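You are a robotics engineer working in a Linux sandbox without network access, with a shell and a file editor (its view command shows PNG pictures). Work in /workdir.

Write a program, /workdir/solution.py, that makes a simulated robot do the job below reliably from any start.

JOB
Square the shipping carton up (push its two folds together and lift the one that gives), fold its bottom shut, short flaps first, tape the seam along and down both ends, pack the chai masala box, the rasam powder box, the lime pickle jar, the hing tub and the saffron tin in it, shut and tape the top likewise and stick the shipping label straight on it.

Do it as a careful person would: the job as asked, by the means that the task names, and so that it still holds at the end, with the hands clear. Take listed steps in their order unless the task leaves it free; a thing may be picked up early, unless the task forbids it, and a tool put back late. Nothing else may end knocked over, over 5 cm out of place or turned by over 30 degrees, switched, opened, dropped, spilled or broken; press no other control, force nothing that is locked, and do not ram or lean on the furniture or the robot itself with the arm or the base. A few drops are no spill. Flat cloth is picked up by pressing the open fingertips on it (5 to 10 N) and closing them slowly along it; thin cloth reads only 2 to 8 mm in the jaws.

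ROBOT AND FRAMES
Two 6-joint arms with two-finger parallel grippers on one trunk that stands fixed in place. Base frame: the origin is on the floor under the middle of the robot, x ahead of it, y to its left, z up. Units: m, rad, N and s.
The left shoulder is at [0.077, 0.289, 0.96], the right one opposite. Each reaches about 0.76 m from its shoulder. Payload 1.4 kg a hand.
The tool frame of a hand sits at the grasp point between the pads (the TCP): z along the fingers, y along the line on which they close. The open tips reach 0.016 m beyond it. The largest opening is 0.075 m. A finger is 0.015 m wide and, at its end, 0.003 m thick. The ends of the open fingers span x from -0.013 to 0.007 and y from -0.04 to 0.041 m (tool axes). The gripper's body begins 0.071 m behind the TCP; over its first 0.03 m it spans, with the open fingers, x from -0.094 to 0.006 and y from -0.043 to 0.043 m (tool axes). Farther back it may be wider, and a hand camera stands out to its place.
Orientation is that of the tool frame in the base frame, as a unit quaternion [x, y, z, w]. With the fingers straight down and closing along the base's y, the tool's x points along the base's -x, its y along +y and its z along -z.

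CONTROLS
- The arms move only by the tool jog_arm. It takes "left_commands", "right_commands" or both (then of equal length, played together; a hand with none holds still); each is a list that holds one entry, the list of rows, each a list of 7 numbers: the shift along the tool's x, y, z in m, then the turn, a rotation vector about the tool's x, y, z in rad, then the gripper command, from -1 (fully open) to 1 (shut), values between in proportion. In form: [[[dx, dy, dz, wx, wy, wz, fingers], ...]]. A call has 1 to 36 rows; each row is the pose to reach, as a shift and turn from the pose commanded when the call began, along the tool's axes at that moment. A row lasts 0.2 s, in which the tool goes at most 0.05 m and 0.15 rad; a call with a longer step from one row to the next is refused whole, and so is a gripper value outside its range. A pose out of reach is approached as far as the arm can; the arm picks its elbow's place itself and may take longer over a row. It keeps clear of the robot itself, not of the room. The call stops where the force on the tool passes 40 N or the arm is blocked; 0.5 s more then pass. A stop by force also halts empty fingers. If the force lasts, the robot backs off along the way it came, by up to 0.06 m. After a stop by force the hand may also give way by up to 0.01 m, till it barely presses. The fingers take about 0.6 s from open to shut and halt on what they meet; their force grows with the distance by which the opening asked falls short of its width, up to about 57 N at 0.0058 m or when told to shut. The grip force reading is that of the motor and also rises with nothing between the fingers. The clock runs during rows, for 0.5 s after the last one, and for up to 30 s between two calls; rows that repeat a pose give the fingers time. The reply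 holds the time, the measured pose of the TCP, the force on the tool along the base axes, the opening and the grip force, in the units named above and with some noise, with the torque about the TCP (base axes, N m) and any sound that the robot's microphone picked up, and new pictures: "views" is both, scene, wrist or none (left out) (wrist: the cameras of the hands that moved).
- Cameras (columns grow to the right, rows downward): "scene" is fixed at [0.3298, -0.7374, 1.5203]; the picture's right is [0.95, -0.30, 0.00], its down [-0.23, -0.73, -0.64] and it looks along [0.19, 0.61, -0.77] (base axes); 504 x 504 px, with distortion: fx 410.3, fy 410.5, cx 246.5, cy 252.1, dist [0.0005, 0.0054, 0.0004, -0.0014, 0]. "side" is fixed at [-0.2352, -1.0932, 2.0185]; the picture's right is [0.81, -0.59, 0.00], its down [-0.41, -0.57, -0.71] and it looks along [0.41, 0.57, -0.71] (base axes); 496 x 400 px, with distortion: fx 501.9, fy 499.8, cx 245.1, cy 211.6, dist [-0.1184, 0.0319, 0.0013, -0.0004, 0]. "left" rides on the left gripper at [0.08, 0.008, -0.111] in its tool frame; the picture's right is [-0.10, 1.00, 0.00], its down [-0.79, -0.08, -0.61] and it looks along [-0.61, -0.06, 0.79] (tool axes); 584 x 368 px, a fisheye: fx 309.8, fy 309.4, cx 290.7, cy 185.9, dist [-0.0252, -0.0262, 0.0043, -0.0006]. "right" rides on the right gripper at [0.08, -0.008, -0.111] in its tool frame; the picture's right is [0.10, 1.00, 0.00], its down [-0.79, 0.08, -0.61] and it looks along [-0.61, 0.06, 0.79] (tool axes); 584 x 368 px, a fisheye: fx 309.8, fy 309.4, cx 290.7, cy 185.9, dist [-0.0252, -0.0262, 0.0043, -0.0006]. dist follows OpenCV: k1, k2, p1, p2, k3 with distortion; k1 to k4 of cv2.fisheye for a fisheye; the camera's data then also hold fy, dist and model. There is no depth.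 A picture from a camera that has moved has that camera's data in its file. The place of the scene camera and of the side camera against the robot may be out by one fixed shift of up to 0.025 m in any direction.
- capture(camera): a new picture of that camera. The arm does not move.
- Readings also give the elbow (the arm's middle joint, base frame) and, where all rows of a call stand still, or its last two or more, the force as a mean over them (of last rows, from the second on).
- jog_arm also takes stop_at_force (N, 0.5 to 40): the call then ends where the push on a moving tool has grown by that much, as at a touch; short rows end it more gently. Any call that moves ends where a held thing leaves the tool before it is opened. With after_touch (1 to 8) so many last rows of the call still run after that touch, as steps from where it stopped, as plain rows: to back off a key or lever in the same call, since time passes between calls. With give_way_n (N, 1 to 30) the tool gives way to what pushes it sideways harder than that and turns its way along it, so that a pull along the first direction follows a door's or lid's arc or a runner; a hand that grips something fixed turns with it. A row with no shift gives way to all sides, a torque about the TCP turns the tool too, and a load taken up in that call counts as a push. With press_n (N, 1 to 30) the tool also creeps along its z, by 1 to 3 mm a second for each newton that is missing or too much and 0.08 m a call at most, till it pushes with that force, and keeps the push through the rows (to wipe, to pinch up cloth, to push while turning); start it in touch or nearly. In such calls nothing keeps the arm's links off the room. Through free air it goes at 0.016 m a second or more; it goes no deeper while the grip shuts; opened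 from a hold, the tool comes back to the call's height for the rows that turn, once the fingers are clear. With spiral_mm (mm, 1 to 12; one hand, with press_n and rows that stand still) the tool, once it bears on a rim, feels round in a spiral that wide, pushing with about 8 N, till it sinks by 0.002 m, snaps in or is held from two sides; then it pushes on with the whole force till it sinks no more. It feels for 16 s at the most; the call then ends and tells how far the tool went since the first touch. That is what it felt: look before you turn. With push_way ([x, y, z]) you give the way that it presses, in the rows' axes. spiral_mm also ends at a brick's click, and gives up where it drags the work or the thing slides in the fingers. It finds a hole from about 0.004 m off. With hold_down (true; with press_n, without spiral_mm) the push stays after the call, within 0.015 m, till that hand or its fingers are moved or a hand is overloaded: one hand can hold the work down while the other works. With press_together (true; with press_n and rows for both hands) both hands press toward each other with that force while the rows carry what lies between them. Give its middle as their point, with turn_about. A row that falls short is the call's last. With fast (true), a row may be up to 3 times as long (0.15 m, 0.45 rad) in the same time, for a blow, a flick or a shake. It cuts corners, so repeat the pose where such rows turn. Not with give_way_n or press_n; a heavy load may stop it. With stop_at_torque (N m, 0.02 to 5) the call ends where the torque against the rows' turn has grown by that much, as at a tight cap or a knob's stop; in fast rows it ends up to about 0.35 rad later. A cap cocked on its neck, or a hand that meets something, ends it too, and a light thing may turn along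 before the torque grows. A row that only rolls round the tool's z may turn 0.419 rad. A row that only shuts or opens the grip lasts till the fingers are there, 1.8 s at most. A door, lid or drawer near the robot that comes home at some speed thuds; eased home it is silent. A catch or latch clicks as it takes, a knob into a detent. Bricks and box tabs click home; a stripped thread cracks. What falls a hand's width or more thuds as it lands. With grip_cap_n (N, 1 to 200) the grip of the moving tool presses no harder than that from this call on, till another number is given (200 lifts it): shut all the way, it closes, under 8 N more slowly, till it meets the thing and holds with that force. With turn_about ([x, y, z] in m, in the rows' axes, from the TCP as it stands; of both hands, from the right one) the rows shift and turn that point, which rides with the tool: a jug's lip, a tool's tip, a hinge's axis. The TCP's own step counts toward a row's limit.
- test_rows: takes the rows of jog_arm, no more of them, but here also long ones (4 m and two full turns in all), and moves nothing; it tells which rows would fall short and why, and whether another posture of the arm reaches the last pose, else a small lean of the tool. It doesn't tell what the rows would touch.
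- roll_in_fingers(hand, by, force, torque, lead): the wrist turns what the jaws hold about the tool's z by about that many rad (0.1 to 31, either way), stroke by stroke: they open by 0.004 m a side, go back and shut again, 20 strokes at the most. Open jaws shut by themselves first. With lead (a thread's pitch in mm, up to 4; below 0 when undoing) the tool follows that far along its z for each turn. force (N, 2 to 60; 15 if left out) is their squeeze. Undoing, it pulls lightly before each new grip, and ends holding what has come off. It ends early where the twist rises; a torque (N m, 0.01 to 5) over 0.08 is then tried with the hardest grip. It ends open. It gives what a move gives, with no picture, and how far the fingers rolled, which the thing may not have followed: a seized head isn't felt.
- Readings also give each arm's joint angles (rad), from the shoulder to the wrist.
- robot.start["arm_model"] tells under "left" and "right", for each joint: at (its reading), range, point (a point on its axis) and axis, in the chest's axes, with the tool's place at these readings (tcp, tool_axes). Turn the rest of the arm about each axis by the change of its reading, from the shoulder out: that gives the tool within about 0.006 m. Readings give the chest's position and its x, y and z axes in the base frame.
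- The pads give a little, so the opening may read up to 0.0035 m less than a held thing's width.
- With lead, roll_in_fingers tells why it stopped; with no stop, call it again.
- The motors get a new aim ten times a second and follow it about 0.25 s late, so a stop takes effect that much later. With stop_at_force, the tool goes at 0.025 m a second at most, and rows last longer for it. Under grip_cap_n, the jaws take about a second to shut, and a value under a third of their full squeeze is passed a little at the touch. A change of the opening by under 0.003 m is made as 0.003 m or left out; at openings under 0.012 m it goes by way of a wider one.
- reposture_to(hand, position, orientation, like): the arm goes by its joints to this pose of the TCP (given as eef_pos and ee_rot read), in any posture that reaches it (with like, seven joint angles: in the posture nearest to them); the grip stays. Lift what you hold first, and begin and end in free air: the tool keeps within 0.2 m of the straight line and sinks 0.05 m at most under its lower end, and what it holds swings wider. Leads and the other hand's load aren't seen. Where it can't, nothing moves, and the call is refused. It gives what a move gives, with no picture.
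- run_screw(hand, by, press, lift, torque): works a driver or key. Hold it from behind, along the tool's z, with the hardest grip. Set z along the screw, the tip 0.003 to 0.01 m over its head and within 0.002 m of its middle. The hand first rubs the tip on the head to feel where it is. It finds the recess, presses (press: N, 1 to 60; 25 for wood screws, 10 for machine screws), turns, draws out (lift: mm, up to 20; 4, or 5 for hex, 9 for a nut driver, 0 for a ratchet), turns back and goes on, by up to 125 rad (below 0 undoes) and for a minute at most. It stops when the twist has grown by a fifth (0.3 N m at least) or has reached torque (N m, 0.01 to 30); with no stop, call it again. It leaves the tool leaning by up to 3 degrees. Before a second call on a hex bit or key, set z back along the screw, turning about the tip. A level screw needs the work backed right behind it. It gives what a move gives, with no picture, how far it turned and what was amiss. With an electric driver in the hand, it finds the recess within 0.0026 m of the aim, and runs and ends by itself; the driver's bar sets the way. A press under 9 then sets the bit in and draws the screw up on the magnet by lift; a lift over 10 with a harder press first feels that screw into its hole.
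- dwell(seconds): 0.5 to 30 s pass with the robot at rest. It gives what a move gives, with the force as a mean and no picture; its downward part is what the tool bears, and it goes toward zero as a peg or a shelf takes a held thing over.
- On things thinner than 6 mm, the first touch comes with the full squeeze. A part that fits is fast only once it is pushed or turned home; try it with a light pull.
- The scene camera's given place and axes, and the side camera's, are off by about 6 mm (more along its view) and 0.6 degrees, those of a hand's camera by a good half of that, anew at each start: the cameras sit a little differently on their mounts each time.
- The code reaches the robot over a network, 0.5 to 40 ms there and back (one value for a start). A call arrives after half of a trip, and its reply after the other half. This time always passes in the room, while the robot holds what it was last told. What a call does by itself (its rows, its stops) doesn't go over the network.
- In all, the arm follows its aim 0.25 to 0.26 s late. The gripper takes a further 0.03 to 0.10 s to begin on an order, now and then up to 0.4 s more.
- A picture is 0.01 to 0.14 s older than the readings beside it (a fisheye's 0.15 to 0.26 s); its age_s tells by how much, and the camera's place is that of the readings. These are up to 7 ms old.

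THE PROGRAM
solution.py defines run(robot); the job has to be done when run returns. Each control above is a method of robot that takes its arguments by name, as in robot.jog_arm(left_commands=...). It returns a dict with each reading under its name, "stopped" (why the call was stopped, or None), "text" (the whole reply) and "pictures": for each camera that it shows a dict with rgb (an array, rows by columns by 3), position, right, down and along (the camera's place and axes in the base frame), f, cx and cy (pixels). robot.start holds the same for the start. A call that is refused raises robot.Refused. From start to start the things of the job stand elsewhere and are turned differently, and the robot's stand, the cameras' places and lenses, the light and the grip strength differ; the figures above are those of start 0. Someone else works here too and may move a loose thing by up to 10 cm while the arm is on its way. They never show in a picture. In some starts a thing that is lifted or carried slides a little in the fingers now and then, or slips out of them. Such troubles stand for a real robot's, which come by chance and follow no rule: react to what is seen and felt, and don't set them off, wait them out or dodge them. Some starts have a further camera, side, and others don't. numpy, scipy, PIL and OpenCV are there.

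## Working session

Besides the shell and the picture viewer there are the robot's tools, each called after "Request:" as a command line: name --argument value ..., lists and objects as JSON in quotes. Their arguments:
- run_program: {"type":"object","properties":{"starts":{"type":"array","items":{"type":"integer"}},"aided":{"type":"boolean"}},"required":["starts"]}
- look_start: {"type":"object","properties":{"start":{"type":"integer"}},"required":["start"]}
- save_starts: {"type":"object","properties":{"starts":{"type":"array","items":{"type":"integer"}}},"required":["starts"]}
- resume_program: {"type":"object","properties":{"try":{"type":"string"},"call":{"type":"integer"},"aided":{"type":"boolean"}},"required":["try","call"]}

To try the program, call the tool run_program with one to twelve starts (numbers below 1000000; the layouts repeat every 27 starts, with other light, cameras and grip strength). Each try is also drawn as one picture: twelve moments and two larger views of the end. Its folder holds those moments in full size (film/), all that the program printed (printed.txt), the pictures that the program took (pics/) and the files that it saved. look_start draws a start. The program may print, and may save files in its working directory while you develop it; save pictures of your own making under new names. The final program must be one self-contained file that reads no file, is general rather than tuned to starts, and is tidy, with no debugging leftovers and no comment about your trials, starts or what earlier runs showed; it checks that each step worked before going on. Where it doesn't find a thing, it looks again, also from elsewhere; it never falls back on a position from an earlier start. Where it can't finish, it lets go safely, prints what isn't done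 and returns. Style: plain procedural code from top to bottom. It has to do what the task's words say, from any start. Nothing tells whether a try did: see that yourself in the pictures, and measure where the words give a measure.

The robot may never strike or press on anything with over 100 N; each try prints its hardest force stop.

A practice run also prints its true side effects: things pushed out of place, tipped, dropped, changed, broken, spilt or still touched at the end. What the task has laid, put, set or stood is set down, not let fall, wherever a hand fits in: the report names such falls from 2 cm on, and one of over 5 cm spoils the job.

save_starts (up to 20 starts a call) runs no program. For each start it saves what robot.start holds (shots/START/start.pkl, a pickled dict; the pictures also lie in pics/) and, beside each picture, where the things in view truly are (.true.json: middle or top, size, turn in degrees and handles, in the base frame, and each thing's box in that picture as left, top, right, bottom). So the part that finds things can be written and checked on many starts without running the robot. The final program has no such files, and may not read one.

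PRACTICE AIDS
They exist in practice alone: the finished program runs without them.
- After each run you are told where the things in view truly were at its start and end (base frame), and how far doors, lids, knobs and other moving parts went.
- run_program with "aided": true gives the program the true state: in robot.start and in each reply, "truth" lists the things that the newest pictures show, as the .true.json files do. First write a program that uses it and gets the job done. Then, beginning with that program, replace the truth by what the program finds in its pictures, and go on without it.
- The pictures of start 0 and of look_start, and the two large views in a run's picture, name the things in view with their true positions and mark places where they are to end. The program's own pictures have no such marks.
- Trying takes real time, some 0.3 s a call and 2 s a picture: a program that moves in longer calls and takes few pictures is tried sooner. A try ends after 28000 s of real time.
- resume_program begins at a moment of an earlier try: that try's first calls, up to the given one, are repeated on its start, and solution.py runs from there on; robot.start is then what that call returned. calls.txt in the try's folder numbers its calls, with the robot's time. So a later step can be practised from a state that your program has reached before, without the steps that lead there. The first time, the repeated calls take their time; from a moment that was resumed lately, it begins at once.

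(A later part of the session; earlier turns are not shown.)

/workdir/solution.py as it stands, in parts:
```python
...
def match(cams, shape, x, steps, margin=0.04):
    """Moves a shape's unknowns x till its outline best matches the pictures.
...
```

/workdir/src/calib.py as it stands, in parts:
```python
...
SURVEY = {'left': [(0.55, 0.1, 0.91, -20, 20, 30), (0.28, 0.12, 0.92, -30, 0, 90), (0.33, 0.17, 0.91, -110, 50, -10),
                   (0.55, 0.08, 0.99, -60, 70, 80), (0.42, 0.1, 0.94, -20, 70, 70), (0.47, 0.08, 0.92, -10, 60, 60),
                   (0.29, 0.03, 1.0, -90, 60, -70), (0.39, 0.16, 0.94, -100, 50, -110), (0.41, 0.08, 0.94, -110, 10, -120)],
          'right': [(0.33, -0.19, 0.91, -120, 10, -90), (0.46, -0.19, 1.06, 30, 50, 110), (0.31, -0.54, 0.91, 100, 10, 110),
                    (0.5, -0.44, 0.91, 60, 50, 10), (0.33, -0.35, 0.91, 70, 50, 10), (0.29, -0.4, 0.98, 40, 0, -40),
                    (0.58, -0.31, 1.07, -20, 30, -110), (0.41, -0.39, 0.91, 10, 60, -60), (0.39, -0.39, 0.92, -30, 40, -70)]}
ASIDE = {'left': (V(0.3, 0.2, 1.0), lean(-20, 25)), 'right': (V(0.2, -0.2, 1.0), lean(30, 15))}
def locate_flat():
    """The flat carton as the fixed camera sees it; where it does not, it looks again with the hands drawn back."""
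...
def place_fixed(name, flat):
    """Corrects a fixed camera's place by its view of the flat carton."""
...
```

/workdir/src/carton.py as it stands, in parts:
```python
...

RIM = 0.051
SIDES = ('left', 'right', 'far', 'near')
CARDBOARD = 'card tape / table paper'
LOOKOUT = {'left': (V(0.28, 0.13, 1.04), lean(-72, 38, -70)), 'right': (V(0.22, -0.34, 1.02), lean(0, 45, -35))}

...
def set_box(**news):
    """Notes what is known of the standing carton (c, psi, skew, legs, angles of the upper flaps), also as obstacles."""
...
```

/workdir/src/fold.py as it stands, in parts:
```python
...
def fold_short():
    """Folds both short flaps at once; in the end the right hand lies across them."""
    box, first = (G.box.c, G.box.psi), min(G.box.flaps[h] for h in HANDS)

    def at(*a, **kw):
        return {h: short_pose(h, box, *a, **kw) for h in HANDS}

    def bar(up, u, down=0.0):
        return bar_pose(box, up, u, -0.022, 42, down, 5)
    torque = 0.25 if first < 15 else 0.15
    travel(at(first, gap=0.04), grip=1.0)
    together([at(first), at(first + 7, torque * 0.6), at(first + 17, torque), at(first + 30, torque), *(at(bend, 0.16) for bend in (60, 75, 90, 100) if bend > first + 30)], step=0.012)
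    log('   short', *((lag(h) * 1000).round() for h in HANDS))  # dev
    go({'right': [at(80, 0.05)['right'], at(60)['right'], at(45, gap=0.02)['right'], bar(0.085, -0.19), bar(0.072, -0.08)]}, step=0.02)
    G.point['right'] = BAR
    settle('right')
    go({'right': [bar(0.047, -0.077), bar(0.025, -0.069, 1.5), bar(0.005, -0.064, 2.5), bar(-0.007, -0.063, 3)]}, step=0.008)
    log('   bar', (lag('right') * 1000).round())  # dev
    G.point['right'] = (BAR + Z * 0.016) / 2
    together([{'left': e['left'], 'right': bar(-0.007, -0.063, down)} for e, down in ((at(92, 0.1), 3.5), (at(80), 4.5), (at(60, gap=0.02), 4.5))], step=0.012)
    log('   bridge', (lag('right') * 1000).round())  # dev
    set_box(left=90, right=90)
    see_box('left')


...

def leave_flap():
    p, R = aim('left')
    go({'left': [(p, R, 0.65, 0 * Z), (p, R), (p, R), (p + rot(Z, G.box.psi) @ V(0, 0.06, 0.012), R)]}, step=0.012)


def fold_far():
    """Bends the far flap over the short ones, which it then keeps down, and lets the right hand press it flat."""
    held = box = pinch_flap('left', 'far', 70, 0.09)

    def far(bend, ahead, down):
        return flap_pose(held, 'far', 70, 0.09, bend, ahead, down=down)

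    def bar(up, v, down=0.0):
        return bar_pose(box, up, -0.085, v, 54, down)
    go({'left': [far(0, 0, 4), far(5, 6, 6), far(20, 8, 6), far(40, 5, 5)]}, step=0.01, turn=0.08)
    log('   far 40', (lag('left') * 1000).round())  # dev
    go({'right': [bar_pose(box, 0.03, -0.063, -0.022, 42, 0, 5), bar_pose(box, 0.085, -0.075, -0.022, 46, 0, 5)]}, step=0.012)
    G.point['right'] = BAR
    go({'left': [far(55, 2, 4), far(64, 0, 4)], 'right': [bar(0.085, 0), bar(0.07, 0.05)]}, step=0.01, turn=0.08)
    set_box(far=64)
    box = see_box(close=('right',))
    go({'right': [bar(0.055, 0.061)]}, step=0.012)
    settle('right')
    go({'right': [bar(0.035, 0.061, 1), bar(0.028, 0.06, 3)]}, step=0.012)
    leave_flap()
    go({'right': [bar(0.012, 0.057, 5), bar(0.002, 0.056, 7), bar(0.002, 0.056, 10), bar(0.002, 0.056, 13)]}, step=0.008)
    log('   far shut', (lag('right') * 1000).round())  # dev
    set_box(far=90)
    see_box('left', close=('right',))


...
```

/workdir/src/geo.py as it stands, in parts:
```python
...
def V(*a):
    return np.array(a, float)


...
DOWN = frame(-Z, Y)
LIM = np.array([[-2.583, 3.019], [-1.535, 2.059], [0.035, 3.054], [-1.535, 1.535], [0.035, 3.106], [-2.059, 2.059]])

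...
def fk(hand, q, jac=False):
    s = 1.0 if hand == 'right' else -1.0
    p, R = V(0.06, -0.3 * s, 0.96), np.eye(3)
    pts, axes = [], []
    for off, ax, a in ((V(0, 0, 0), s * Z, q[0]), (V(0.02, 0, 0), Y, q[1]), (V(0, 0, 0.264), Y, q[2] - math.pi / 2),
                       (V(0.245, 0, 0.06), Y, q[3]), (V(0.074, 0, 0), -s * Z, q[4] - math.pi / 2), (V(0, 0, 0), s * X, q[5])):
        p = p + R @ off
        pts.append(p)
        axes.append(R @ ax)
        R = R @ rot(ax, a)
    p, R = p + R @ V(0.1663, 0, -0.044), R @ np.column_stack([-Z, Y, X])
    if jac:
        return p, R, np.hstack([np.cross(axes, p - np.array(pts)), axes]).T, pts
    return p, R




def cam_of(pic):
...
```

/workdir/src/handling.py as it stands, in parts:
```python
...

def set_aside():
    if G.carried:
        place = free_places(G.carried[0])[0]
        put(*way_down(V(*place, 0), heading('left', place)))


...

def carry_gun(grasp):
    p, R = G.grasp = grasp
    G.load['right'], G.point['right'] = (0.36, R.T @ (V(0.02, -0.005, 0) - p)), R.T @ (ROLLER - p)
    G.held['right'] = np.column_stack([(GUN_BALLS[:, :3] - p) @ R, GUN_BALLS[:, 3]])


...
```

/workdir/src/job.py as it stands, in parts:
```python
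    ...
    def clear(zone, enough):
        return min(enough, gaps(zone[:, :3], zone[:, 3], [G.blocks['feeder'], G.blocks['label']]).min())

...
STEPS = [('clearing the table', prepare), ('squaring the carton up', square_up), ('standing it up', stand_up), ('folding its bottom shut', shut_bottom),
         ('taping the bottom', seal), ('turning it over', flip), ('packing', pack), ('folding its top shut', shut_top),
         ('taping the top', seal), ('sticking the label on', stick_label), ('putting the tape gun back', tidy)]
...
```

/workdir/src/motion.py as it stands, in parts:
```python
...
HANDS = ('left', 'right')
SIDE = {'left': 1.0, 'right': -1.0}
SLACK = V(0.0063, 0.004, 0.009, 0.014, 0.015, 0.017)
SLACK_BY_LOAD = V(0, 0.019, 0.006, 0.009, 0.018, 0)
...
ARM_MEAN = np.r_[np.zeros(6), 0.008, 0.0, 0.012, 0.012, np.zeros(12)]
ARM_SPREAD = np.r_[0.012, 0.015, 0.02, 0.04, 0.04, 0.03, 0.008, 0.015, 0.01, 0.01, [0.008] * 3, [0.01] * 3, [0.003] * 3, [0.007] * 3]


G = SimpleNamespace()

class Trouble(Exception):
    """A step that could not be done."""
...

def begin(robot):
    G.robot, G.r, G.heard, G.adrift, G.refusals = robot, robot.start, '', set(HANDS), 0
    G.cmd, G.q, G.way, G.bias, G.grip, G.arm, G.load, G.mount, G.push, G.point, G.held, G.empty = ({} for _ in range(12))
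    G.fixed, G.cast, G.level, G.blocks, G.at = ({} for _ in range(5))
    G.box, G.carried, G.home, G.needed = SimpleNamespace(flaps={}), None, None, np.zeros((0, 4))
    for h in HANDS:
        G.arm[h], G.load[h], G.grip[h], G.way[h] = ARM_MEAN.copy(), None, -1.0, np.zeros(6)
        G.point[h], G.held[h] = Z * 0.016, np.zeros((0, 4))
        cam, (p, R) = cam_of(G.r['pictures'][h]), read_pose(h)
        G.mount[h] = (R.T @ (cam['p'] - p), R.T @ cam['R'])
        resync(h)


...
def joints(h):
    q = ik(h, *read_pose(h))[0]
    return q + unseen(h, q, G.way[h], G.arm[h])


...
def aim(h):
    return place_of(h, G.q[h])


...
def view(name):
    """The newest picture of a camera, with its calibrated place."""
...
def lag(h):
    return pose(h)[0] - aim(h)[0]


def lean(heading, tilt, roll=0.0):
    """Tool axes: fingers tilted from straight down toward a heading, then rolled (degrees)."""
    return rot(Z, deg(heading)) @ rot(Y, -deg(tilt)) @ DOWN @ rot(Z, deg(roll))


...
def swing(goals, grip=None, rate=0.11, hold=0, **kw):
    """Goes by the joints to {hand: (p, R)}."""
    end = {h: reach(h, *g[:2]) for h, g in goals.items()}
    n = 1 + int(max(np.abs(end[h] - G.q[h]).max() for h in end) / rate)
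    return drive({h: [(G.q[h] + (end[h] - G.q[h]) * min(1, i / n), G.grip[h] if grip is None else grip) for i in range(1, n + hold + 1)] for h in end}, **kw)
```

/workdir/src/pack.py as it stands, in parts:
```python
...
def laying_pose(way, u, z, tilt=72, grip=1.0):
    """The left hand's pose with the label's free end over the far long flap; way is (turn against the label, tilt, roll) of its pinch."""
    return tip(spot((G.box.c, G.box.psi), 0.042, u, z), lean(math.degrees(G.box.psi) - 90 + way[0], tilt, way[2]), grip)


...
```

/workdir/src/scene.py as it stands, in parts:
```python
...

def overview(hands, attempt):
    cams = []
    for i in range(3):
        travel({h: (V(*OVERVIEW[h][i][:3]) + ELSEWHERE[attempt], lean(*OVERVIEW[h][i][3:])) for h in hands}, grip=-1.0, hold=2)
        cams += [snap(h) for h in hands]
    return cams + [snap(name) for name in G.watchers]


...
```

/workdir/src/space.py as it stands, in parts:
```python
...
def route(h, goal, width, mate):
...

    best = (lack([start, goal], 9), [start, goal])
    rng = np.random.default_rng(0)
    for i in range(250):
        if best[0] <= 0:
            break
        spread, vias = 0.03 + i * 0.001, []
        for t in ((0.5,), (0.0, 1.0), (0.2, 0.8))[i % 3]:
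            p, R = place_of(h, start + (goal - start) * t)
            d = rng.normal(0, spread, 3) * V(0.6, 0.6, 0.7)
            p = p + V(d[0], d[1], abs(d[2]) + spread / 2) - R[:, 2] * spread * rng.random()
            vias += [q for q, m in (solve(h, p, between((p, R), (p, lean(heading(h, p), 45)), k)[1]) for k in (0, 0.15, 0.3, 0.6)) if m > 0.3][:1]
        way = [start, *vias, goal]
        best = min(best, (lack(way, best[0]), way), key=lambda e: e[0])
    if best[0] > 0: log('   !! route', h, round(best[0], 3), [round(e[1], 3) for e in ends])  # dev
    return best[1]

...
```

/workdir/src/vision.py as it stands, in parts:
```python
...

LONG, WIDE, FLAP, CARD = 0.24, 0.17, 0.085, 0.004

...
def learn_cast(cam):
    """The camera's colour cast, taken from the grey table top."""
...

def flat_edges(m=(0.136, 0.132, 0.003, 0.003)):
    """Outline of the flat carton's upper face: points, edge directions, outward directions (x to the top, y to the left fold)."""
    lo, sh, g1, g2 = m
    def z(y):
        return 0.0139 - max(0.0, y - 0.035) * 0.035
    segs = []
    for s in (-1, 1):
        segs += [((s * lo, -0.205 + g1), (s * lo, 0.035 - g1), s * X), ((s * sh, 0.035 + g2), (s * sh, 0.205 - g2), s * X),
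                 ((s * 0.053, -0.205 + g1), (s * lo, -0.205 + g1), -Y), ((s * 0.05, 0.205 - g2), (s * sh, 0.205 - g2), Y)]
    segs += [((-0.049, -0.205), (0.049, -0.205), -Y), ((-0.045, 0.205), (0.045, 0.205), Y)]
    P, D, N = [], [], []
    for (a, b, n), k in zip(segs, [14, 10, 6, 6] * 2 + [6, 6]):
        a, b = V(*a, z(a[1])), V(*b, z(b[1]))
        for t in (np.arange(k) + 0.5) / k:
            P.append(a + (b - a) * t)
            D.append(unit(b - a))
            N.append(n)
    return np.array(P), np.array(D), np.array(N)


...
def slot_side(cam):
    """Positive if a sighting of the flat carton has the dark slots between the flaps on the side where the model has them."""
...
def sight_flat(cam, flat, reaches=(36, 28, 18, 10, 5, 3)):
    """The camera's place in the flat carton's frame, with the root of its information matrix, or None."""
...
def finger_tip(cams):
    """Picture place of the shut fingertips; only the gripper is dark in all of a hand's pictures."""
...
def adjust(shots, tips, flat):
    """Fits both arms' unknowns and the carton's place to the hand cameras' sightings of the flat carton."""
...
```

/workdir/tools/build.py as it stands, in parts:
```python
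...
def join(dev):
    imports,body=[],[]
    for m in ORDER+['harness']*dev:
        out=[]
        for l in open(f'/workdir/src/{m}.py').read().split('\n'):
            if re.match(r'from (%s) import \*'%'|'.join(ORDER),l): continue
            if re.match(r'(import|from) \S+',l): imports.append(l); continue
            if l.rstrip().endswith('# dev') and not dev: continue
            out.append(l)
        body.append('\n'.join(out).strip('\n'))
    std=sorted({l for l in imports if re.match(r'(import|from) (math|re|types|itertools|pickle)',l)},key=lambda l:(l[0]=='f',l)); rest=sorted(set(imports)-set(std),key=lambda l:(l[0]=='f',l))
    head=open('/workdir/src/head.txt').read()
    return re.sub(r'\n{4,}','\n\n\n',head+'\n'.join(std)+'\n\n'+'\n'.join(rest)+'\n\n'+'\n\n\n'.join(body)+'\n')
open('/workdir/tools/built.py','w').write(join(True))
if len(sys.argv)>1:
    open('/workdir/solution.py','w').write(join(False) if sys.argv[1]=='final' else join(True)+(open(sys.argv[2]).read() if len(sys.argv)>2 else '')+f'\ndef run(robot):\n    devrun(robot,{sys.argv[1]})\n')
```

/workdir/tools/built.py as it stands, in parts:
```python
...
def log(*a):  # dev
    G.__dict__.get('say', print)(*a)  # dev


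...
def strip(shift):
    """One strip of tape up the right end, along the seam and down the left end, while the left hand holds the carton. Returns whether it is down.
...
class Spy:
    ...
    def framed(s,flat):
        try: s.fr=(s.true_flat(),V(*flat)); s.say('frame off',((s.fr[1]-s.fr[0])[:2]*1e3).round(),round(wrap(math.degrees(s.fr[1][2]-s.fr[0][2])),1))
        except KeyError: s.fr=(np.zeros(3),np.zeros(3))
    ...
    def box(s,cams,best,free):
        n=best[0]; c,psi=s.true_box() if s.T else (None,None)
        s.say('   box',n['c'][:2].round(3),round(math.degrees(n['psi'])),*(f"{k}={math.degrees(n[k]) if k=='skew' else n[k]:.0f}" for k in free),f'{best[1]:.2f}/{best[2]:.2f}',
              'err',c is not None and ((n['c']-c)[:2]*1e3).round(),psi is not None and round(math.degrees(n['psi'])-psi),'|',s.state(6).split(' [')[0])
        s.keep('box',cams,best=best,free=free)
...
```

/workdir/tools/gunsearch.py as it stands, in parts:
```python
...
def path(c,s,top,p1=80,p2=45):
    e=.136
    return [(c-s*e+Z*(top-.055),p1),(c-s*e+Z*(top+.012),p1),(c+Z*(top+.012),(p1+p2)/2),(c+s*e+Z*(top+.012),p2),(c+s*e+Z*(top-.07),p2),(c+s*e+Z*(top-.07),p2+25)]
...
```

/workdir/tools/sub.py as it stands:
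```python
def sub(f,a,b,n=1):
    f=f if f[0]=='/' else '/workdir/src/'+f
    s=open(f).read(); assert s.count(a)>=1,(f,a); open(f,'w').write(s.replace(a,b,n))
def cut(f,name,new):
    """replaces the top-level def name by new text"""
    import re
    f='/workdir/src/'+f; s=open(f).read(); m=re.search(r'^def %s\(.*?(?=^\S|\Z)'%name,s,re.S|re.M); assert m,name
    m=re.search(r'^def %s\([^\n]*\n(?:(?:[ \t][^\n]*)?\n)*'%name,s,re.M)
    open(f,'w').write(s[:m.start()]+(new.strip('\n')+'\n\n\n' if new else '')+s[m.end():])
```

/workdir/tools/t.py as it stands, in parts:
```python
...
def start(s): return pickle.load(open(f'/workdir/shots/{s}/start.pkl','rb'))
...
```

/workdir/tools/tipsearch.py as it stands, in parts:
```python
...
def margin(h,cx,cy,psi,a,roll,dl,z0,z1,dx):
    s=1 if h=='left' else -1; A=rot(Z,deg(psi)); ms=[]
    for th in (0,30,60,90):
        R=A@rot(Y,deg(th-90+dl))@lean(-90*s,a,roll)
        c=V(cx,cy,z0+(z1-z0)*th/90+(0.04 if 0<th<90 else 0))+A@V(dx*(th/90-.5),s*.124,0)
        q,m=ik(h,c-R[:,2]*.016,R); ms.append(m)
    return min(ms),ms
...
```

```bash
cd /workdir && python3 - <<'E'
import glob,re,numpy as np
S={}
for d in sorted(glob.glob('runs/*_start*')):
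    n=int(d.split('/')[1].split('_')[0])
    if n<85: continue
    try: t=open(d+'/log.txt').read()
    except: continue
    for k in ('bar','bridge','far 40','far shut','held','138'):
        for m in re.finditer(r'\] +%s \[([^\]]*)\]'%k,t): S.setdefault(k,[]).append((*map(float,m[1].split()),n))
    for m in re.finditer(r'\] +short \[([^\]]*)\] \[([^\]]*)\]',t): S.setdefault('short',[]).append((*map(float,m[1].split()),*map(float,m[2].split()),n))
    for m in re.finditer(r'calibrated \[[^\]]*\] (\S+) \[(\d), (\d)\]',t): S.setdefault('cal',[]).append((*map(float,m.groups()),n))
    for m in re.finditer(r'   box .* (\d\.\d\d)/(\d\.\d\d) ',t): S.setdefault('box',[]).append((*map(float,m.groups()),n))
    for m in re.finditer(r'label seen \[([^\]]*)\] (\S+) (\S+) (\S+)',t): S.setdefault('label',[]).append((*map(float,m[1].split()),*map(float,m.groups()[1:]),n))
np.set_printoptions(suppress=True,linewidth=150,precision=2)
for k,v in S.items():
    v=np.array(v); print(k,len(v)); print(np.percentile(v[:,:-1],[0,2,50,98,100],axis=0).T)
E
```

```text
box 973
[[0.35 0.92 1.   1.   1.  ]
 [0.31 0.91 0.97 0.99 1.  ]]
bar 64
[[-12.    -3.    -1.     3.74   4.  ]
 [ -8.    -4.    -1.     8.    10.  ]
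 [ -4.    -3.74  -1.    18.    19.  ]]
bridge 64
[[-12.    -3.    -1.     4.     4.  ]
 [ -4.    -4.    -2.     7.     9.  ]
 [ -7.    -7.    -4.    13.74  15.  ]]
far 40 63
[[ -7.    -6.    -2.     3.28   8.  ]
 [ -3.    -2.     0.     8.76  10.  ]
 [-11.    -7.    -4.    11.76  20.  ]]
far shut 63
[[ -9.    -5.76  -3.    -0.24   1.  ]
 [ -3.    -2.76   0.     2.76   6.  ]
 [-10.    -9.76  -5.     5.56  10.  ]]
held 63
[[-28.   -21.76 -16.    -7.24  -6.  ]
 [-10.    -5.    -1.     1.     2.  ]
 [ -2.    -1.     1.     5.     6.  ]]
short 64
[[  0.     0.     3.    11.48  12.  ]
 [ -3.    -2.74  -0.     3.74  56.  ]
 [ -3.    -2.74   5.     8.    17.  ]
 [ -2.    -2.     1.     6.74   8.  ]
 [-58.    -4.    -1.     4.     5.  ]
 [-37.     2.26   4.5   22.    23.  ]]
cal 48
[[0.69 0.74 0.95 2.21 2.22]
 [7.   7.94 9.   9.   9.  ]
 [7.   7.   9.   9.   9.  ]]
138 41
[[ -8.   -2.4   3.    7.2   8. ]
 [-39.  -11.8   1.   20.8  24. ]
 [-28.  -27.2   4.   10.2  15. ]]
label 19
[[ 37.    37.36  42.   100.84 130.  ]
 [ -8.    -6.92   1.     6.64   7.  ]
 [ -3.6   -2.99  -1.2    1.26   1.3 ]
 [  0.65   0.76   0.99   0.99   0.99]
 [  0.01   0.27   0.77   0.83   0.83]]
```

```bash
cd /workdir && grep -E "\] +(bar|bridge|far shut) \[" runs/{08[5-9],09*,1*}_start*/log.txt | python3 -c "
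import sys,re
for l in sys.stdin:
    z=float(re.search(r'\[([^\]]*)\]\s*$',l)[1].split()[-1])
    if z>3: print(l.strip())"; grep -E "calibrated" runs/{08[5-9],09*,1*}_start*/log.txt | awk '{print}' | python3 -c "
import sys,re
for l in sys.stdin:
    z=float(re.search(r'\] (\S+) \[\d, \d\]',l)[1])
    if z>1.4: print(l.strip()[:120])"; grep -h "   box " runs/{11[0-9],12*}_start*/log.txt | python3 -c "
import sys,re
for l in sys.stdin:
    m=re.search(r'(\d\.\d\d)/(\d\.\d\d)',l)
    if min(map(float,m.groups()))<0.93: print(l.strip()[:170])"
```

```text
runs/098_start0/log.txt:[147 263s]    bar [ 3. 10. 18.]
runs/098_start0/log.txt:[148 265s]    bridge [ 4.  9. 13.]
runs/098_start0/log.txt:[166 293s]    far shut [-2.  1.  7.]
runs/098_start1/log.txt:[154 266s]    bar [ 3.  6. 18.]
runs/098_start1/log.txt:[155 268s]    bridge [ 4.  5. 12.]
runs/098_start3/log.txt:[218 355s]    bar [ 4.  8. 18.]
runs/098_start3/log.txt:[219 356s]    bridge [ 4.  7. 15.]
runs/098_start9/log.txt:[152 259s]    bar [ 2.  8. 19.]
runs/098_start9/log.txt:[153 261s]    bridge [ 3.  7. 14.]
runs/098_start9/log.txt:[171 289s]    far shut [ 1. -1. 10.]
runs/094_start1/log.txt:[10 34s] calibrated [ 0.5395 -0.2624 -0.0366] 2.057 [9, 9] {'left': 36.3, 'right': 39.0}
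runs/098_start1/log.txt:[12 36s] calibrated [ 0.5433 -0.2634 -0.0337] 2.205 [9, 8] {'left': 37.4, 'right': 39.0}
runs/098_start12/log.txt:[23 72s] calibrated [ 0.509  -0.0791  4.6223] 2.033 [7, 7] {'left': 43.4, 'right': 42.6}
runs/098_start7/log.txt:[12 36s] calibrated [ 0.4555 -0.2837 -0.0191] 1.617 [9, 8] {'left': 39.2, 'right': 37.9}
runs/100_start1/log.txt:[14 38s] calibrated [ 0.5406 -0.2625 -0.036 ] 1.912 [9, 8] {'left': 36.1, 'right': 38.0}
runs/100_start7/log.txt:[14 38s] calibrated [ 0.456  -0.2837 -0.0195] 1.542 [9, 8] {'left': 39.0, 'right': 38.2}
runs/101_start1/log.txt:[14 38s] calibrated [ 0.5395 -0.263  -0.0348] 2.218 [9, 9] {'left': 36.1, 'right': 38.0}
runs/103_start23/log.txt:[14 38s] calibrated [ 0.5151 -0.231  -0.5582] 1.911 [9, 9] {'left': 45.0, 'right': 39.2}
runs/104_start39/log.txt:[14 38s] calibrated [ 0.5132 -0.0778  1.4821] 1.86 [9, 7] {'left': 42.6, 'right': 40.3}
runs/119_start28/log.txt:[14 38s] calibrated [ 0.5361 -0.2551 -0.0324] 1.963 [8, 8] {'left': 38.7, 'right': 37.3}
[190 356s]    box [ 0.438 -0.138] 48 0.99/0.91 err [-2.  1.] 0 |
[335 572s]    box [ 0.422 -0.118] 7 left=1 right=9 0.99/0.92 err [-0.  0.] 0 |
[344 593s]    box [ 0.43  -0.119] -1 0.99/0.92 err [-0. -0.] 0 |
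[367 624s]    box [ 0.43  -0.116] 0 0.99/0.89 err [-0.  2.] 1 |
[389 654s]    box [ 0.429 -0.116] 0 0.99/0.89 err [-0.  2.] 1 |
[414 695s]    box [ 0.429 -0.11 ] -1 0.99/0.90 err [0. 1.] 1 |
[437 725s]    box [ 0.429 -0.108] -2 1.00/0.92 err [0. 2.] 0 |
[634 1053s]    box [ 0.4  -0.13] 42 0.88/0.97 err [-2.  2.] -1 |
[560 977s]    box [ 0.398 -0.133] 39 0.89/0.96 err [-3. -1.] -2 |
[612 1047s]    box [ 0.416 -0.12 ] 40 0.89/0.98 err [-2.  2.] 0 |Traceback (most recent call last):
  File "<string>", line 5, in <module>
    if min(map(float,m.groups()))<0.93: print(l.strip()[:170])
                     ^^^^^^^^
AttributeError: 'NoneType' object has no attribute 'groups'
```

```bash
cd /workdir && grep -E "left hand\): the held thing left" runs/*_start*/log.txt | cut -c1-170 | tail -30; echo; grep -E "right hand\): the held thing left" runs/{09*,1*}_start*/log.txt | grep -v "row 6 " | cut -c1-150 | tail -40
```

```text
runs/100_start5/log.txt:[53 86s]    >> stopped in row 6 (left hand): the held thing left the tool; the commanded pose is now the measured one [0.9, -0.5, -0.3] [-0.4, -0.

runs/090_start5/log.txt:[261 466s]    >> heard: thud | stopped in row 25 (right hand): the held thing left the tool; the commanded pose is now the mea
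runs/100_start7/log.txt:[187 338s]    >> heard: thud | stopped in row 2 (right hand): the held thing left the tool; the commanded pose is now the meas
runs/101_start1/log.txt:[650 1100s]    >> stopped in row 5 (right hand): the held thing left the tool; the commanded pose is now the measured one [-0.
runs/101_start1/log.txt:[651 1101s]    >> stopped (right hand): the held thing left the tool; the commanded pose is now the measured one [0.2, 1.1, 2.
runs/104_start39/log.txt:[548 954s]    >> stopped in row 1 (right hand): the held thing left the tool; the commanded pose is now the measured one [0.9
runs/104_start43/log.txt:[236 438s]    >> heard: thud | stopped in row 25 (right hand): the held thing left the tool; the commanded pose is now the me
runs/120_start36/log.txt:[39 72s]    >> stopped in row 9 (right hand): the held thing left the tool; the commanded pose is now the measured one [0.2, 
runs/120_start47/log.txt:[334 571s]    >> heard: snap, thud | stopped in row 24 (right hand): the held thing left the tool; the commanded pose is now 
```

```bash
cd /workdir && cat > src/head.txt <<'E'
"""Sets up, packs, tapes and labels a shipping carton; STEPS, at the end of the file, lists the job.

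The arms are soft and truly stand some degrees off their readings, so arms and cameras are first calibrated on the
flat carton. Things are found by matching their coloured outlines to the pictures, and are looked at again just
before they are touched. Forces are applied by aiming past what is touched, by as much as the joints give.

Lengths are in m, forces in N. A place on the table is (x, y, turn in rad); a pose is (position, axes[, grip[, push]]).
The hand's headings, tilts and rolls and the flaps' bends are in degrees. All that is known of the world is kept in G.
"""
E
cat > /tmp/t1.py <<'E'
import sys; sys.path.insert(0,'/workdir/tools')
from sub import *
def doc(f,name,text):
    import re
    p='/workdir/src/'+f; s=open(p).read()
    m=re.search(r'^def %s\([^\n]*\n'%name,s,re.M); assert m,name
    assert not s[m.end():].lstrip().startswith('"""'),name
    open(p,'w').write(s[:m.end()]+'    """'+text+'"""\n'+s[m.end():])
def head(f,text):
    import re
    p='/workdir/src/'+f; L=open(p).read().split('\n')
    k=max(i for i,l in enumerate(L) if re.match(r'(import|from) \S+',l))+1
    rest='\n'.join(L[k:]).strip('\n')
    open(p,'w').write('\n'.join(L[:k])+'\n\n# ---- '+text+' ----\n\n'+('\n' if rest.startswith('def') else '')+rest+'\n')
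for f,t in dict(geo='Geometry, kinematics and lenses',motion='Moving the soft arms',space='Obstacles and routes',vision='Pictures, and the flat carton in them',calib='Calibration',
   things='Finding things by their colours',carton='The carton as it lies or stands',scene='Surveying the table',handling='Handling the goods and the tape gun',erect='Squaring the carton up',
   fold='Folding the flaps',seal='Taping, and turning the carton over',pack='Packing and labelling',job='The job').items(): head(f+'.py',t)
f='geo.py'
doc(f,'turned','The rotation matrix of a rotation vector.')
doc(f,'frame','Axes with a given z, and with their y or x as near to a given one as can be.')
sub(f,"LIM = np","# The joints' ranges.\nLIM = np")
doc(f,'ik',"Joints for a tool pose, and how far they are from their ends (below zero: out of reach).")
doc(f,'fk',"The tool's pose at some joints; with jac also the Jacobian and the joints' places.")
doc(f,'project',"Picture places of some points.")
sub(f,"    return p, R\n\n\n\n\n","    return p, R\n\n\n")
f='motion.py'
sub(f,"SLACK = V(","# For each joint: how far friction keeps it behind its aim (rad), more so under load; its stiffness (N m / rad); its play.\nSLACK = V(")
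sub(f,"np.r_[0.012, 0.015, 0.02, 0.04, 0.04, 0.03, 0.008, 0.015, 0.01, 0.01, [0.008] * 3, [0.01] * 3, [0.003] * 3, [0.007] * 3]\n\n\n","np.r_[0.012, 0.015, 0.02, 0.04, 0.04, 0.03, 0.008, 0.015, 0.01, 0.01, [0.008] * 3, [0.01] * 3, [0.003] * 3, [0.007] * 3]\n\n")
sub(f,"def begin(robot):\n",'''def begin(robot):
    """Sets up what is kept in G.

    For each hand: cmd, the pose last commanded; q, the joints that it is meant to reach; way, the direction in which
    each joint last moved; bias, a correction of its aim; grip and push as last asked; arm, the calibration; mount, the
    camera on the tool; load, the mass carried and its middle; held, balls round that; point, where the tool works; empty,
    the grip force on nothing. For each camera: fixed, its corrected place; cast and level, the table's colour and
    brightness. For each thing: at, its place; blocks, the room that it takes up."""
''')
doc(f,'place_of',"Where the tool truly is at some joints.")
doc(f,'solve',"The joints at which the tool truly has a pose, and their margin.")
doc(f,'joints',"Where a hand's joints truly stand.")
doc(f,'resync',"Takes a hand's readings for its command.")
doc(f,'span',"The number of steps from one pose to another.")
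doc(f,'lag',"How far a hand stands from its aim.")
doc(f,'heading',"The direction of a point from a hand's shoulder.")
doc(f,'tip',"The pose that puts the fingertips at p.")
f='space.py'
doc(f,'block',"An upright obstacle: middle, axes and half its size.")
doc(f,'strides',"Joint way points cut into short steps.")
f='vision.py'
sub(f,"LONG, WIDE, FLAP, CARD =","# The carton's length and breadth, the depth of its flaps and the thickness of its card.\nLONG, WIDE, FLAP, CARD =")
doc(f,'is_card',"Whether the logarithms of red to blue and red to green are those of cardboard.")
doc(f,'ground',"A level grid of points.")
sub(f,"def flat_edges(m=(0.136, 0.132, 0.003, 0.003)):","def flat_edges():")
sub(f,"""    lo, sh, g1, g2 = m
    def z(y):
        return 0.0139 - max(0.0, y - 0.035) * 0.035
    segs = []
    for s in (-1, 1):
        segs += [((s * lo, -0.205 + g1), (s * lo, 0.035 - g1), s * X), ((s * sh, 0.035 + g2), (s * sh, 0.205 - g2), s * X),
                 ((s * 0.053, -0.205 + g1), (s * lo, -0.205 + g1), -Y), ((s * 0.05, 0.205 - g2), (s * sh, 0.205 - g2), Y)]
""","""    def z(y):
        return 0.0139 - max(0.0, y - 0.035) * 0.035
    segs = []
    for s in (-1, 1):
        segs += [((s * 0.136, -0.202), (s * 0.136, 0.032), s * X), ((s * 0.132, 0.038), (s * 0.132, 0.202), s * X),
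                 ((s * 0.053, -0.202), (s * 0.136, -0.202), -Y), ((s * 0.05, 0.202), (s * 0.132, 0.202), Y)]
""")
f='carton.py'
sub(f,"RIM = 0.051\n","# Half the height of the carton's walls.\nRIM = 0.051\n")
sub(f,"LOOKOUT = {","# Poses from which the hands watch the carton.\nLOOKOUT = {")
f='scene.py'
doc(f,'overview',"Pictures of the table from some hands and from the fixed cameras.")
doc(f,'furnish',"Records the table by its edges, and the wall beside it.")
f='handling.py'
doc(f,'set_aside',"Stands what the left hand still carries on the table.")
doc(f,'squared',"A grasp on the gun once the handle has turned square to the jaws.")
doc(f,'carry_gun',"Records how the gun sits in the right hand; its roller becomes the hand's working point.")
doc(f,'lay_gun',"Lays the gun down at x.")
f='fold.py'
doc(f,'leave_flap',"The left hand lets a long flap go and slides off its end.")
f='pack.py'
sub(f,"lean(math.degrees(G.box.psi) - 90 + way[0], tilt, way[2])","lean(math.degrees(G.box.psi) - 88.8 + way[0] + way[2] / 100, tilt, way[2])")
f='job.py'
doc(f,'tidy',"Puts the gun back where it lay and draws the hands clear.")

# checks
f='fold.py'
sub(f,"""    set_box(left=90, right=90)
""","""    if lag('right')[2] > 0.022:
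        raise Trouble('the short flaps are not down')
    set_box(left=90, right=90)
""")
sub(f,"""    set_box(far=90)
""","""    if lag('right')[2] > 0.022:
        raise Trouble('the far flap is not down')
    set_box(far=90)
""")
cut('calib.py','calibrate','''
def sightings(flat):
    """Both hands' pictures of the flat carton from many poses, and its place; taken again if it was moved or is badly seen."""
    for _ in range(4):
        shots, before = [], flat
        for i in range(len(SURVEY['left'])):
            swing({h: (V(*SURVEY[h][i][:3]), lean(*SURVEY[h][i][3:])) for h in HANDS}, grip=1.0, hold=2, views='wrist')
            shots += [view(h) for h in HANDS]
        G.empty = {h: G.r[h + '_grasp_force'] for h in HANDS}
        swing(ASIDE)
        flat = locate_flat()
        log('   flat again', before, flat)  # dev
        if np.linalg.norm((flat - before)[:2]) > 0.018 or abs(math.cos(flat[2] - before[2])) < 0.995:
            continue
        for _ in range(2):
            for s in shots:
                s['seen'] = sight_flat(s, flat)
            log('   slots', sum(slot_side(s) for s in shots if s['seen']))  # dev
            if sum(slot_side(s) for s in shots if s['seen']) > 0:
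                break
            flat[2] += math.pi
        if all(sum(s['name'] == h for s in shots if s['seen']) >= 4 for h in HANDS):
            return shots, flat
    raise Trouble('the hands do not see the flat carton well enough to calibrate on it')


def calibrate():
    """Calibrates arms and cameras on the flat carton; returns the carton's place."""
    for name in G.r['pictures']:
        learn_cast(view(name))
    G.watchers = [name for name in G.r['pictures'] if name not in HANDS]
    shots, flat = sightings(locate_flat())
    own = {h: [s for s in shots if s['name'] == h] for h in HANDS}
    flat, misfit = adjust(shots, {h: (own[h][0], finger_tip(own[h])) for h in HANDS}, flat)
    log('calibrated', flat, misfit, [sum(s['seen'] is not None for s in own[h]) for h in HANDS], G.empty)  # dev
    if misfit > 8:
        raise Trouble('the arms could not be calibrated')
    G.spy.framed(flat)  # dev
    for h in HANDS:
        G.q[h] = joints(h)
    for name in G.watchers:
        place_fixed(name, flat)
    return flat
''')
E
python3 /tmp/t1.py && python3 tools/build.py final && python3 -m py_compile solution.py && head -40 solution.py && grep -n "time\.\|log(\|spy\|print" solution.py
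```

```text
"""Sets up, packs, tapes and labels a shipping carton; STEPS, at the end of the file, lists the job.

The arms are soft and truly stand some degrees off their readings, so arms and cameras are first calibrated on the
flat carton. Things are found by matching their coloured outlines to the pictures, and are looked at again just
before they are touched. Forces are applied by aiming past what is touched, by as much as the joints give.

Lengths are in m, forces in N. A place on the table is (x, y, turn in rad); a pose is (position, axes[, grip[, push]]).
The hand's headings, tilts and rolls and the flaps' bends are in degrees. All that is known of the world is kept in G.
"""
import itertools
import math
import re
from types import SimpleNamespace

import cv2
import numpy as np
from scipy.ndimage import map_coordinates
from scipy.optimize import least_squares
from scipy.optimize import minimize
from scipy.spatial.transform import Rotation as Rot

# ---- Geometry, kinematics and lenses ----

X, Y, Z = np.eye(3)
deg = math.radians


def V(*a):
    return np.array(a, float)


def unit(v):
    v = np.asarray(v, float)
    return v / np.linalg.norm(v)


def turned(v):
    """The rotation matrix of a rotation vector."""
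    return cv2.Rodrigues(np.asarray(v, float))[0]

638:    c = np.log(im[px[:, 1], px[:, 0]] + 4)
639:    d = np.stack([c[:, 0] - c[:, 1], c[:, 2] - c[:, 1]], 1)[(c[:, 1] > math.log(80)) & (c[:, 1] < math.log(195))]
655:        lg = np.log(im + 4)
2549:            print(f'While letting go: {trouble}.')
2558:            print(f'Stopped while {name}: {trouble}. Not done: {", ".join(name for name, _ in STEPS[i:])}.')
2561:    print('The carton is packed, taped and labelled.')
```

```bash
cd /workdir && cat > tools/wrap.py <<'E'
import ast,io,tokenize
LIMIT=120
def once(src):
    L=src.split('\n'); stack=[]; cands={}; prev=None; fs=0
    for t in tokenize.generate_tokens(io.StringIO(src).readline):
        if t.type==tokenize.FSTRING_END: fs-=1; prev=t; continue
        if fs:
            fs+=t.type==tokenize.FSTRING_START; continue
        if t.type in (tokenize.NL,tokenize.COMMENT): continue
        if stack and prev and prev.end[0]==t.start[0] and prev.end[1]<t.start[1]:
            infor=stack[-1][2]
            k={'for':0,'else':1,'if':0.5 if infor else 1.5,'or':2,'and':2.2,'+':3,'-':3,'&':3,'|':3,'*':4,'@':4}.get(t.string)
            if prev.string==',' and stack[-1][3]!='target': k=1 if not infor else 3
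            if k is not None: cands.setdefault(t.start[0]-1,[]).append((len(stack),k,t.start[1],stack[-1][1]+1))
        if stack and t.string in('for','lambda'): stack[-1][3]='target'; stack[-1][2]|=t.string=='for'
        if stack and t.string in('in',':'): stack[-1][3]=None
        if t.type==tokenize.OP and t.string in '([{': stack.append([t.start[0],t.start[1],False,None])
        elif t.type==tokenize.OP and t.string in ')]}': stack.pop()
        if t.type==tokenize.FSTRING_START: fs+=1
        prev=t
    for i,l in enumerate(L):
        if len(l)>LIMIT and i in cands:
            ok=[(d*2+k+3*(ind+len(l)-c>LIMIT)+ind/40+2*(c-ind<12)+2*(len(l)-c<12)-c/200,c,ind) for d,k,c,ind in cands[i] if c-1<=LIMIT and ind<c-4 and ind<90]
            if ok:
                _,c,ind=min(ok); L[i:i+1]=[l[:c].rstrip(),' '*ind+l[c:]]; return '\n'.join(L)
def wrap(src):
    a=ast.dump(ast.parse(src))
    while (s:=once(src)): src=s
    assert ast.dump(ast.parse(src))==a
    return src
E
python3 - <<'E'
import re
s=open('/workdir/tools/build.py').read()
s=s.replace("join(False) if","wrap(join(False).replace('import least_squares\\nfrom scipy.optimize import minimize','import least_squares, minimize')) if").replace("import sys,re","import sys,re\nfrom wrap import wrap")
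open('/workdir/tools/build.py','w').write(s)
E
cp solution.py /tmp/nowrap.py; time python3 tools/build.py final; awk 'length($0)>120{print NR": "$0}' solution.py
```

```text
138: # For each joint: how far friction keeps it behind its aim (rad), more so under load; its stiffness (N m / rad); its play.
164:     camera on the tool; load, the mass carried and its middle; held, balls round that; point, where the tool works; empty,
168:     G.cmd, G.q, G.way, G.bias, G.grip, G.arm, G.load, G.mount, G.push, G.point, G.held, G.empty = ({} for _ in range(12))
216:     """Joints for a pose; where the elbow or the wrist would be at its end, the hand leans outward about its working point."""
250:     """Rows count from the robot's commanded pose; this makes it the one on record. Where that is refused, it is done later."""
490:     """Centres and radii of balls that cover an arm and what it holds; the first 22 are the fingers, the last 7 the arm."""
689:     """Outline of the flat carton's upper face: points, edge directions, outward directions (x to the top, y to the left fold)."""
765:     """Positive if a sighting of the flat carton has the dark slots between the flaps on the side where the model has them."""
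886:     """Both hands' pictures of the flat carton from many poses, and its place; taken again if it was moved or is badly seen."""
964:     """Where a picture speaks for a thing (1) and against it (-1); kind is 'its colours / colours that cannot hide it'."""
1096:     """Origin and axes of the gun at x = (x, y, turn) as it lies flat on the table, or at x = (x, y, turn, height, pitch, roll)."""
1116:     """Place of the tape gun however it lies or stands, or None; first its handle, hub and roll are sought in a grid of votes in space."""
1197:     """For each side of a carton whose rim has its middle at c: the middle of its hinge, its outward direction and its length."""
1206:     """Walls and upper flaps as (middle of one edge, its direction, way to the opposite edge, length); legs: the lower flaps are straight."""
1246:     """Fits the standing carton's place, and its skew and flaps if named in free. Returns the news, the fit's purity and its score."""
1277:     """Measures the standing carton, also with hands that stay close to it; returns the middle of its rim and its turn."""
1290:     """What the last look showed at some distances along the seam from its middle and on down the end walls: tape (1), bare card (-1) or neither."""
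1308:     """Middle and axes of the opened carton as it lies on a long wall, bottom flaps toward the robot; x = (x, y, turn, skew)."""
1346: # Poses (place, heading, tilt, roll) from which the hands look over the table, and shifts of them for a second and third look.
1554:     """Takes one of the goods and puts it down by ways(), anew if it slips; returns whether there was a grasp for that."""
1584:     """Sets one of the goods aside, where it can later be taken with one of some tilts. Returns whether there was a way."""
1618:              + abs(side) / 15000), rot(X, deg(side)) @ rot(Z, deg(turn)) @ rot(Y, -deg(tilt)) @ DOWN @ rot(Z, math.pi * flipped)
1786:     """A way to slide the flat carton toward a goal between two fingertips: by its folds, or by its ends while it lies crosswise.
1891:     """The left hand's lean along the fold that suits it best for opening the carton at x, and the room that the opening needs."""
1900:     """Pushes the two folds together and lifts the right one; returns whether it gave, else the carton is laid down again."""
1969:     """The right hand's poses for standing the lying carton on its top flaps: it takes the upper bottom flap and draws the far edge toward a goal."""
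2029:     """Fingers astride an upper flap, off from its middle toward the hand; the flap is bent inward, and the hand by some degrees more."""
2098:     """The right hand upside down, so that the edge of its body bears on flaps like a bar; at a tilt of 41 the fingertips are as low."""
2271:                   - G.work).max() < 0.015 + 0.008 * attempt * (2 - G.box.legs) and abs(psi - turn(c[0])) < deg(4 + attempt):
2318:     """Rolls over the left (1) or right (-1) end wall, farther to the side each time till the tape sticks. Returns where across it did, or None."""
2364:     """One strip of tape up the right end, along the seam and down the left end, while the left hand holds the carton. Returns whether it is down.
2416:     """Shut fingertips on an end wall, on an axis through p that the carton can swing round; the hand is turned about that axis."""
2424:     """Turns the carton over: held near its open end, it swings round as it is lifted, and is set down on its taped bottom."""
2459:     """The left hand's way down into the open carton with one of the goods; slot is (across, along, the hand's turn, its sideways lean)."""
2472:     """The slot near a place in the carton that leaves the hand and what it holds the most room and reach: (crowding, slot)."""
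2527:     """The left hand's pose with the label's free end over the far long flap; way is (turn against the label, tilt, roll) of its pinch."""
2626:     """Where the carton is opened, where its bottom is shut and where it is packed, clear of the label feeder, and where the gun waits."""
2644:     """Calibrates, looks round, and clears the gun and the goods out of the way, also those that would stand behind the carton."""
real	0m9.166s
user	0m8.838s
sys	0m0.049s
```

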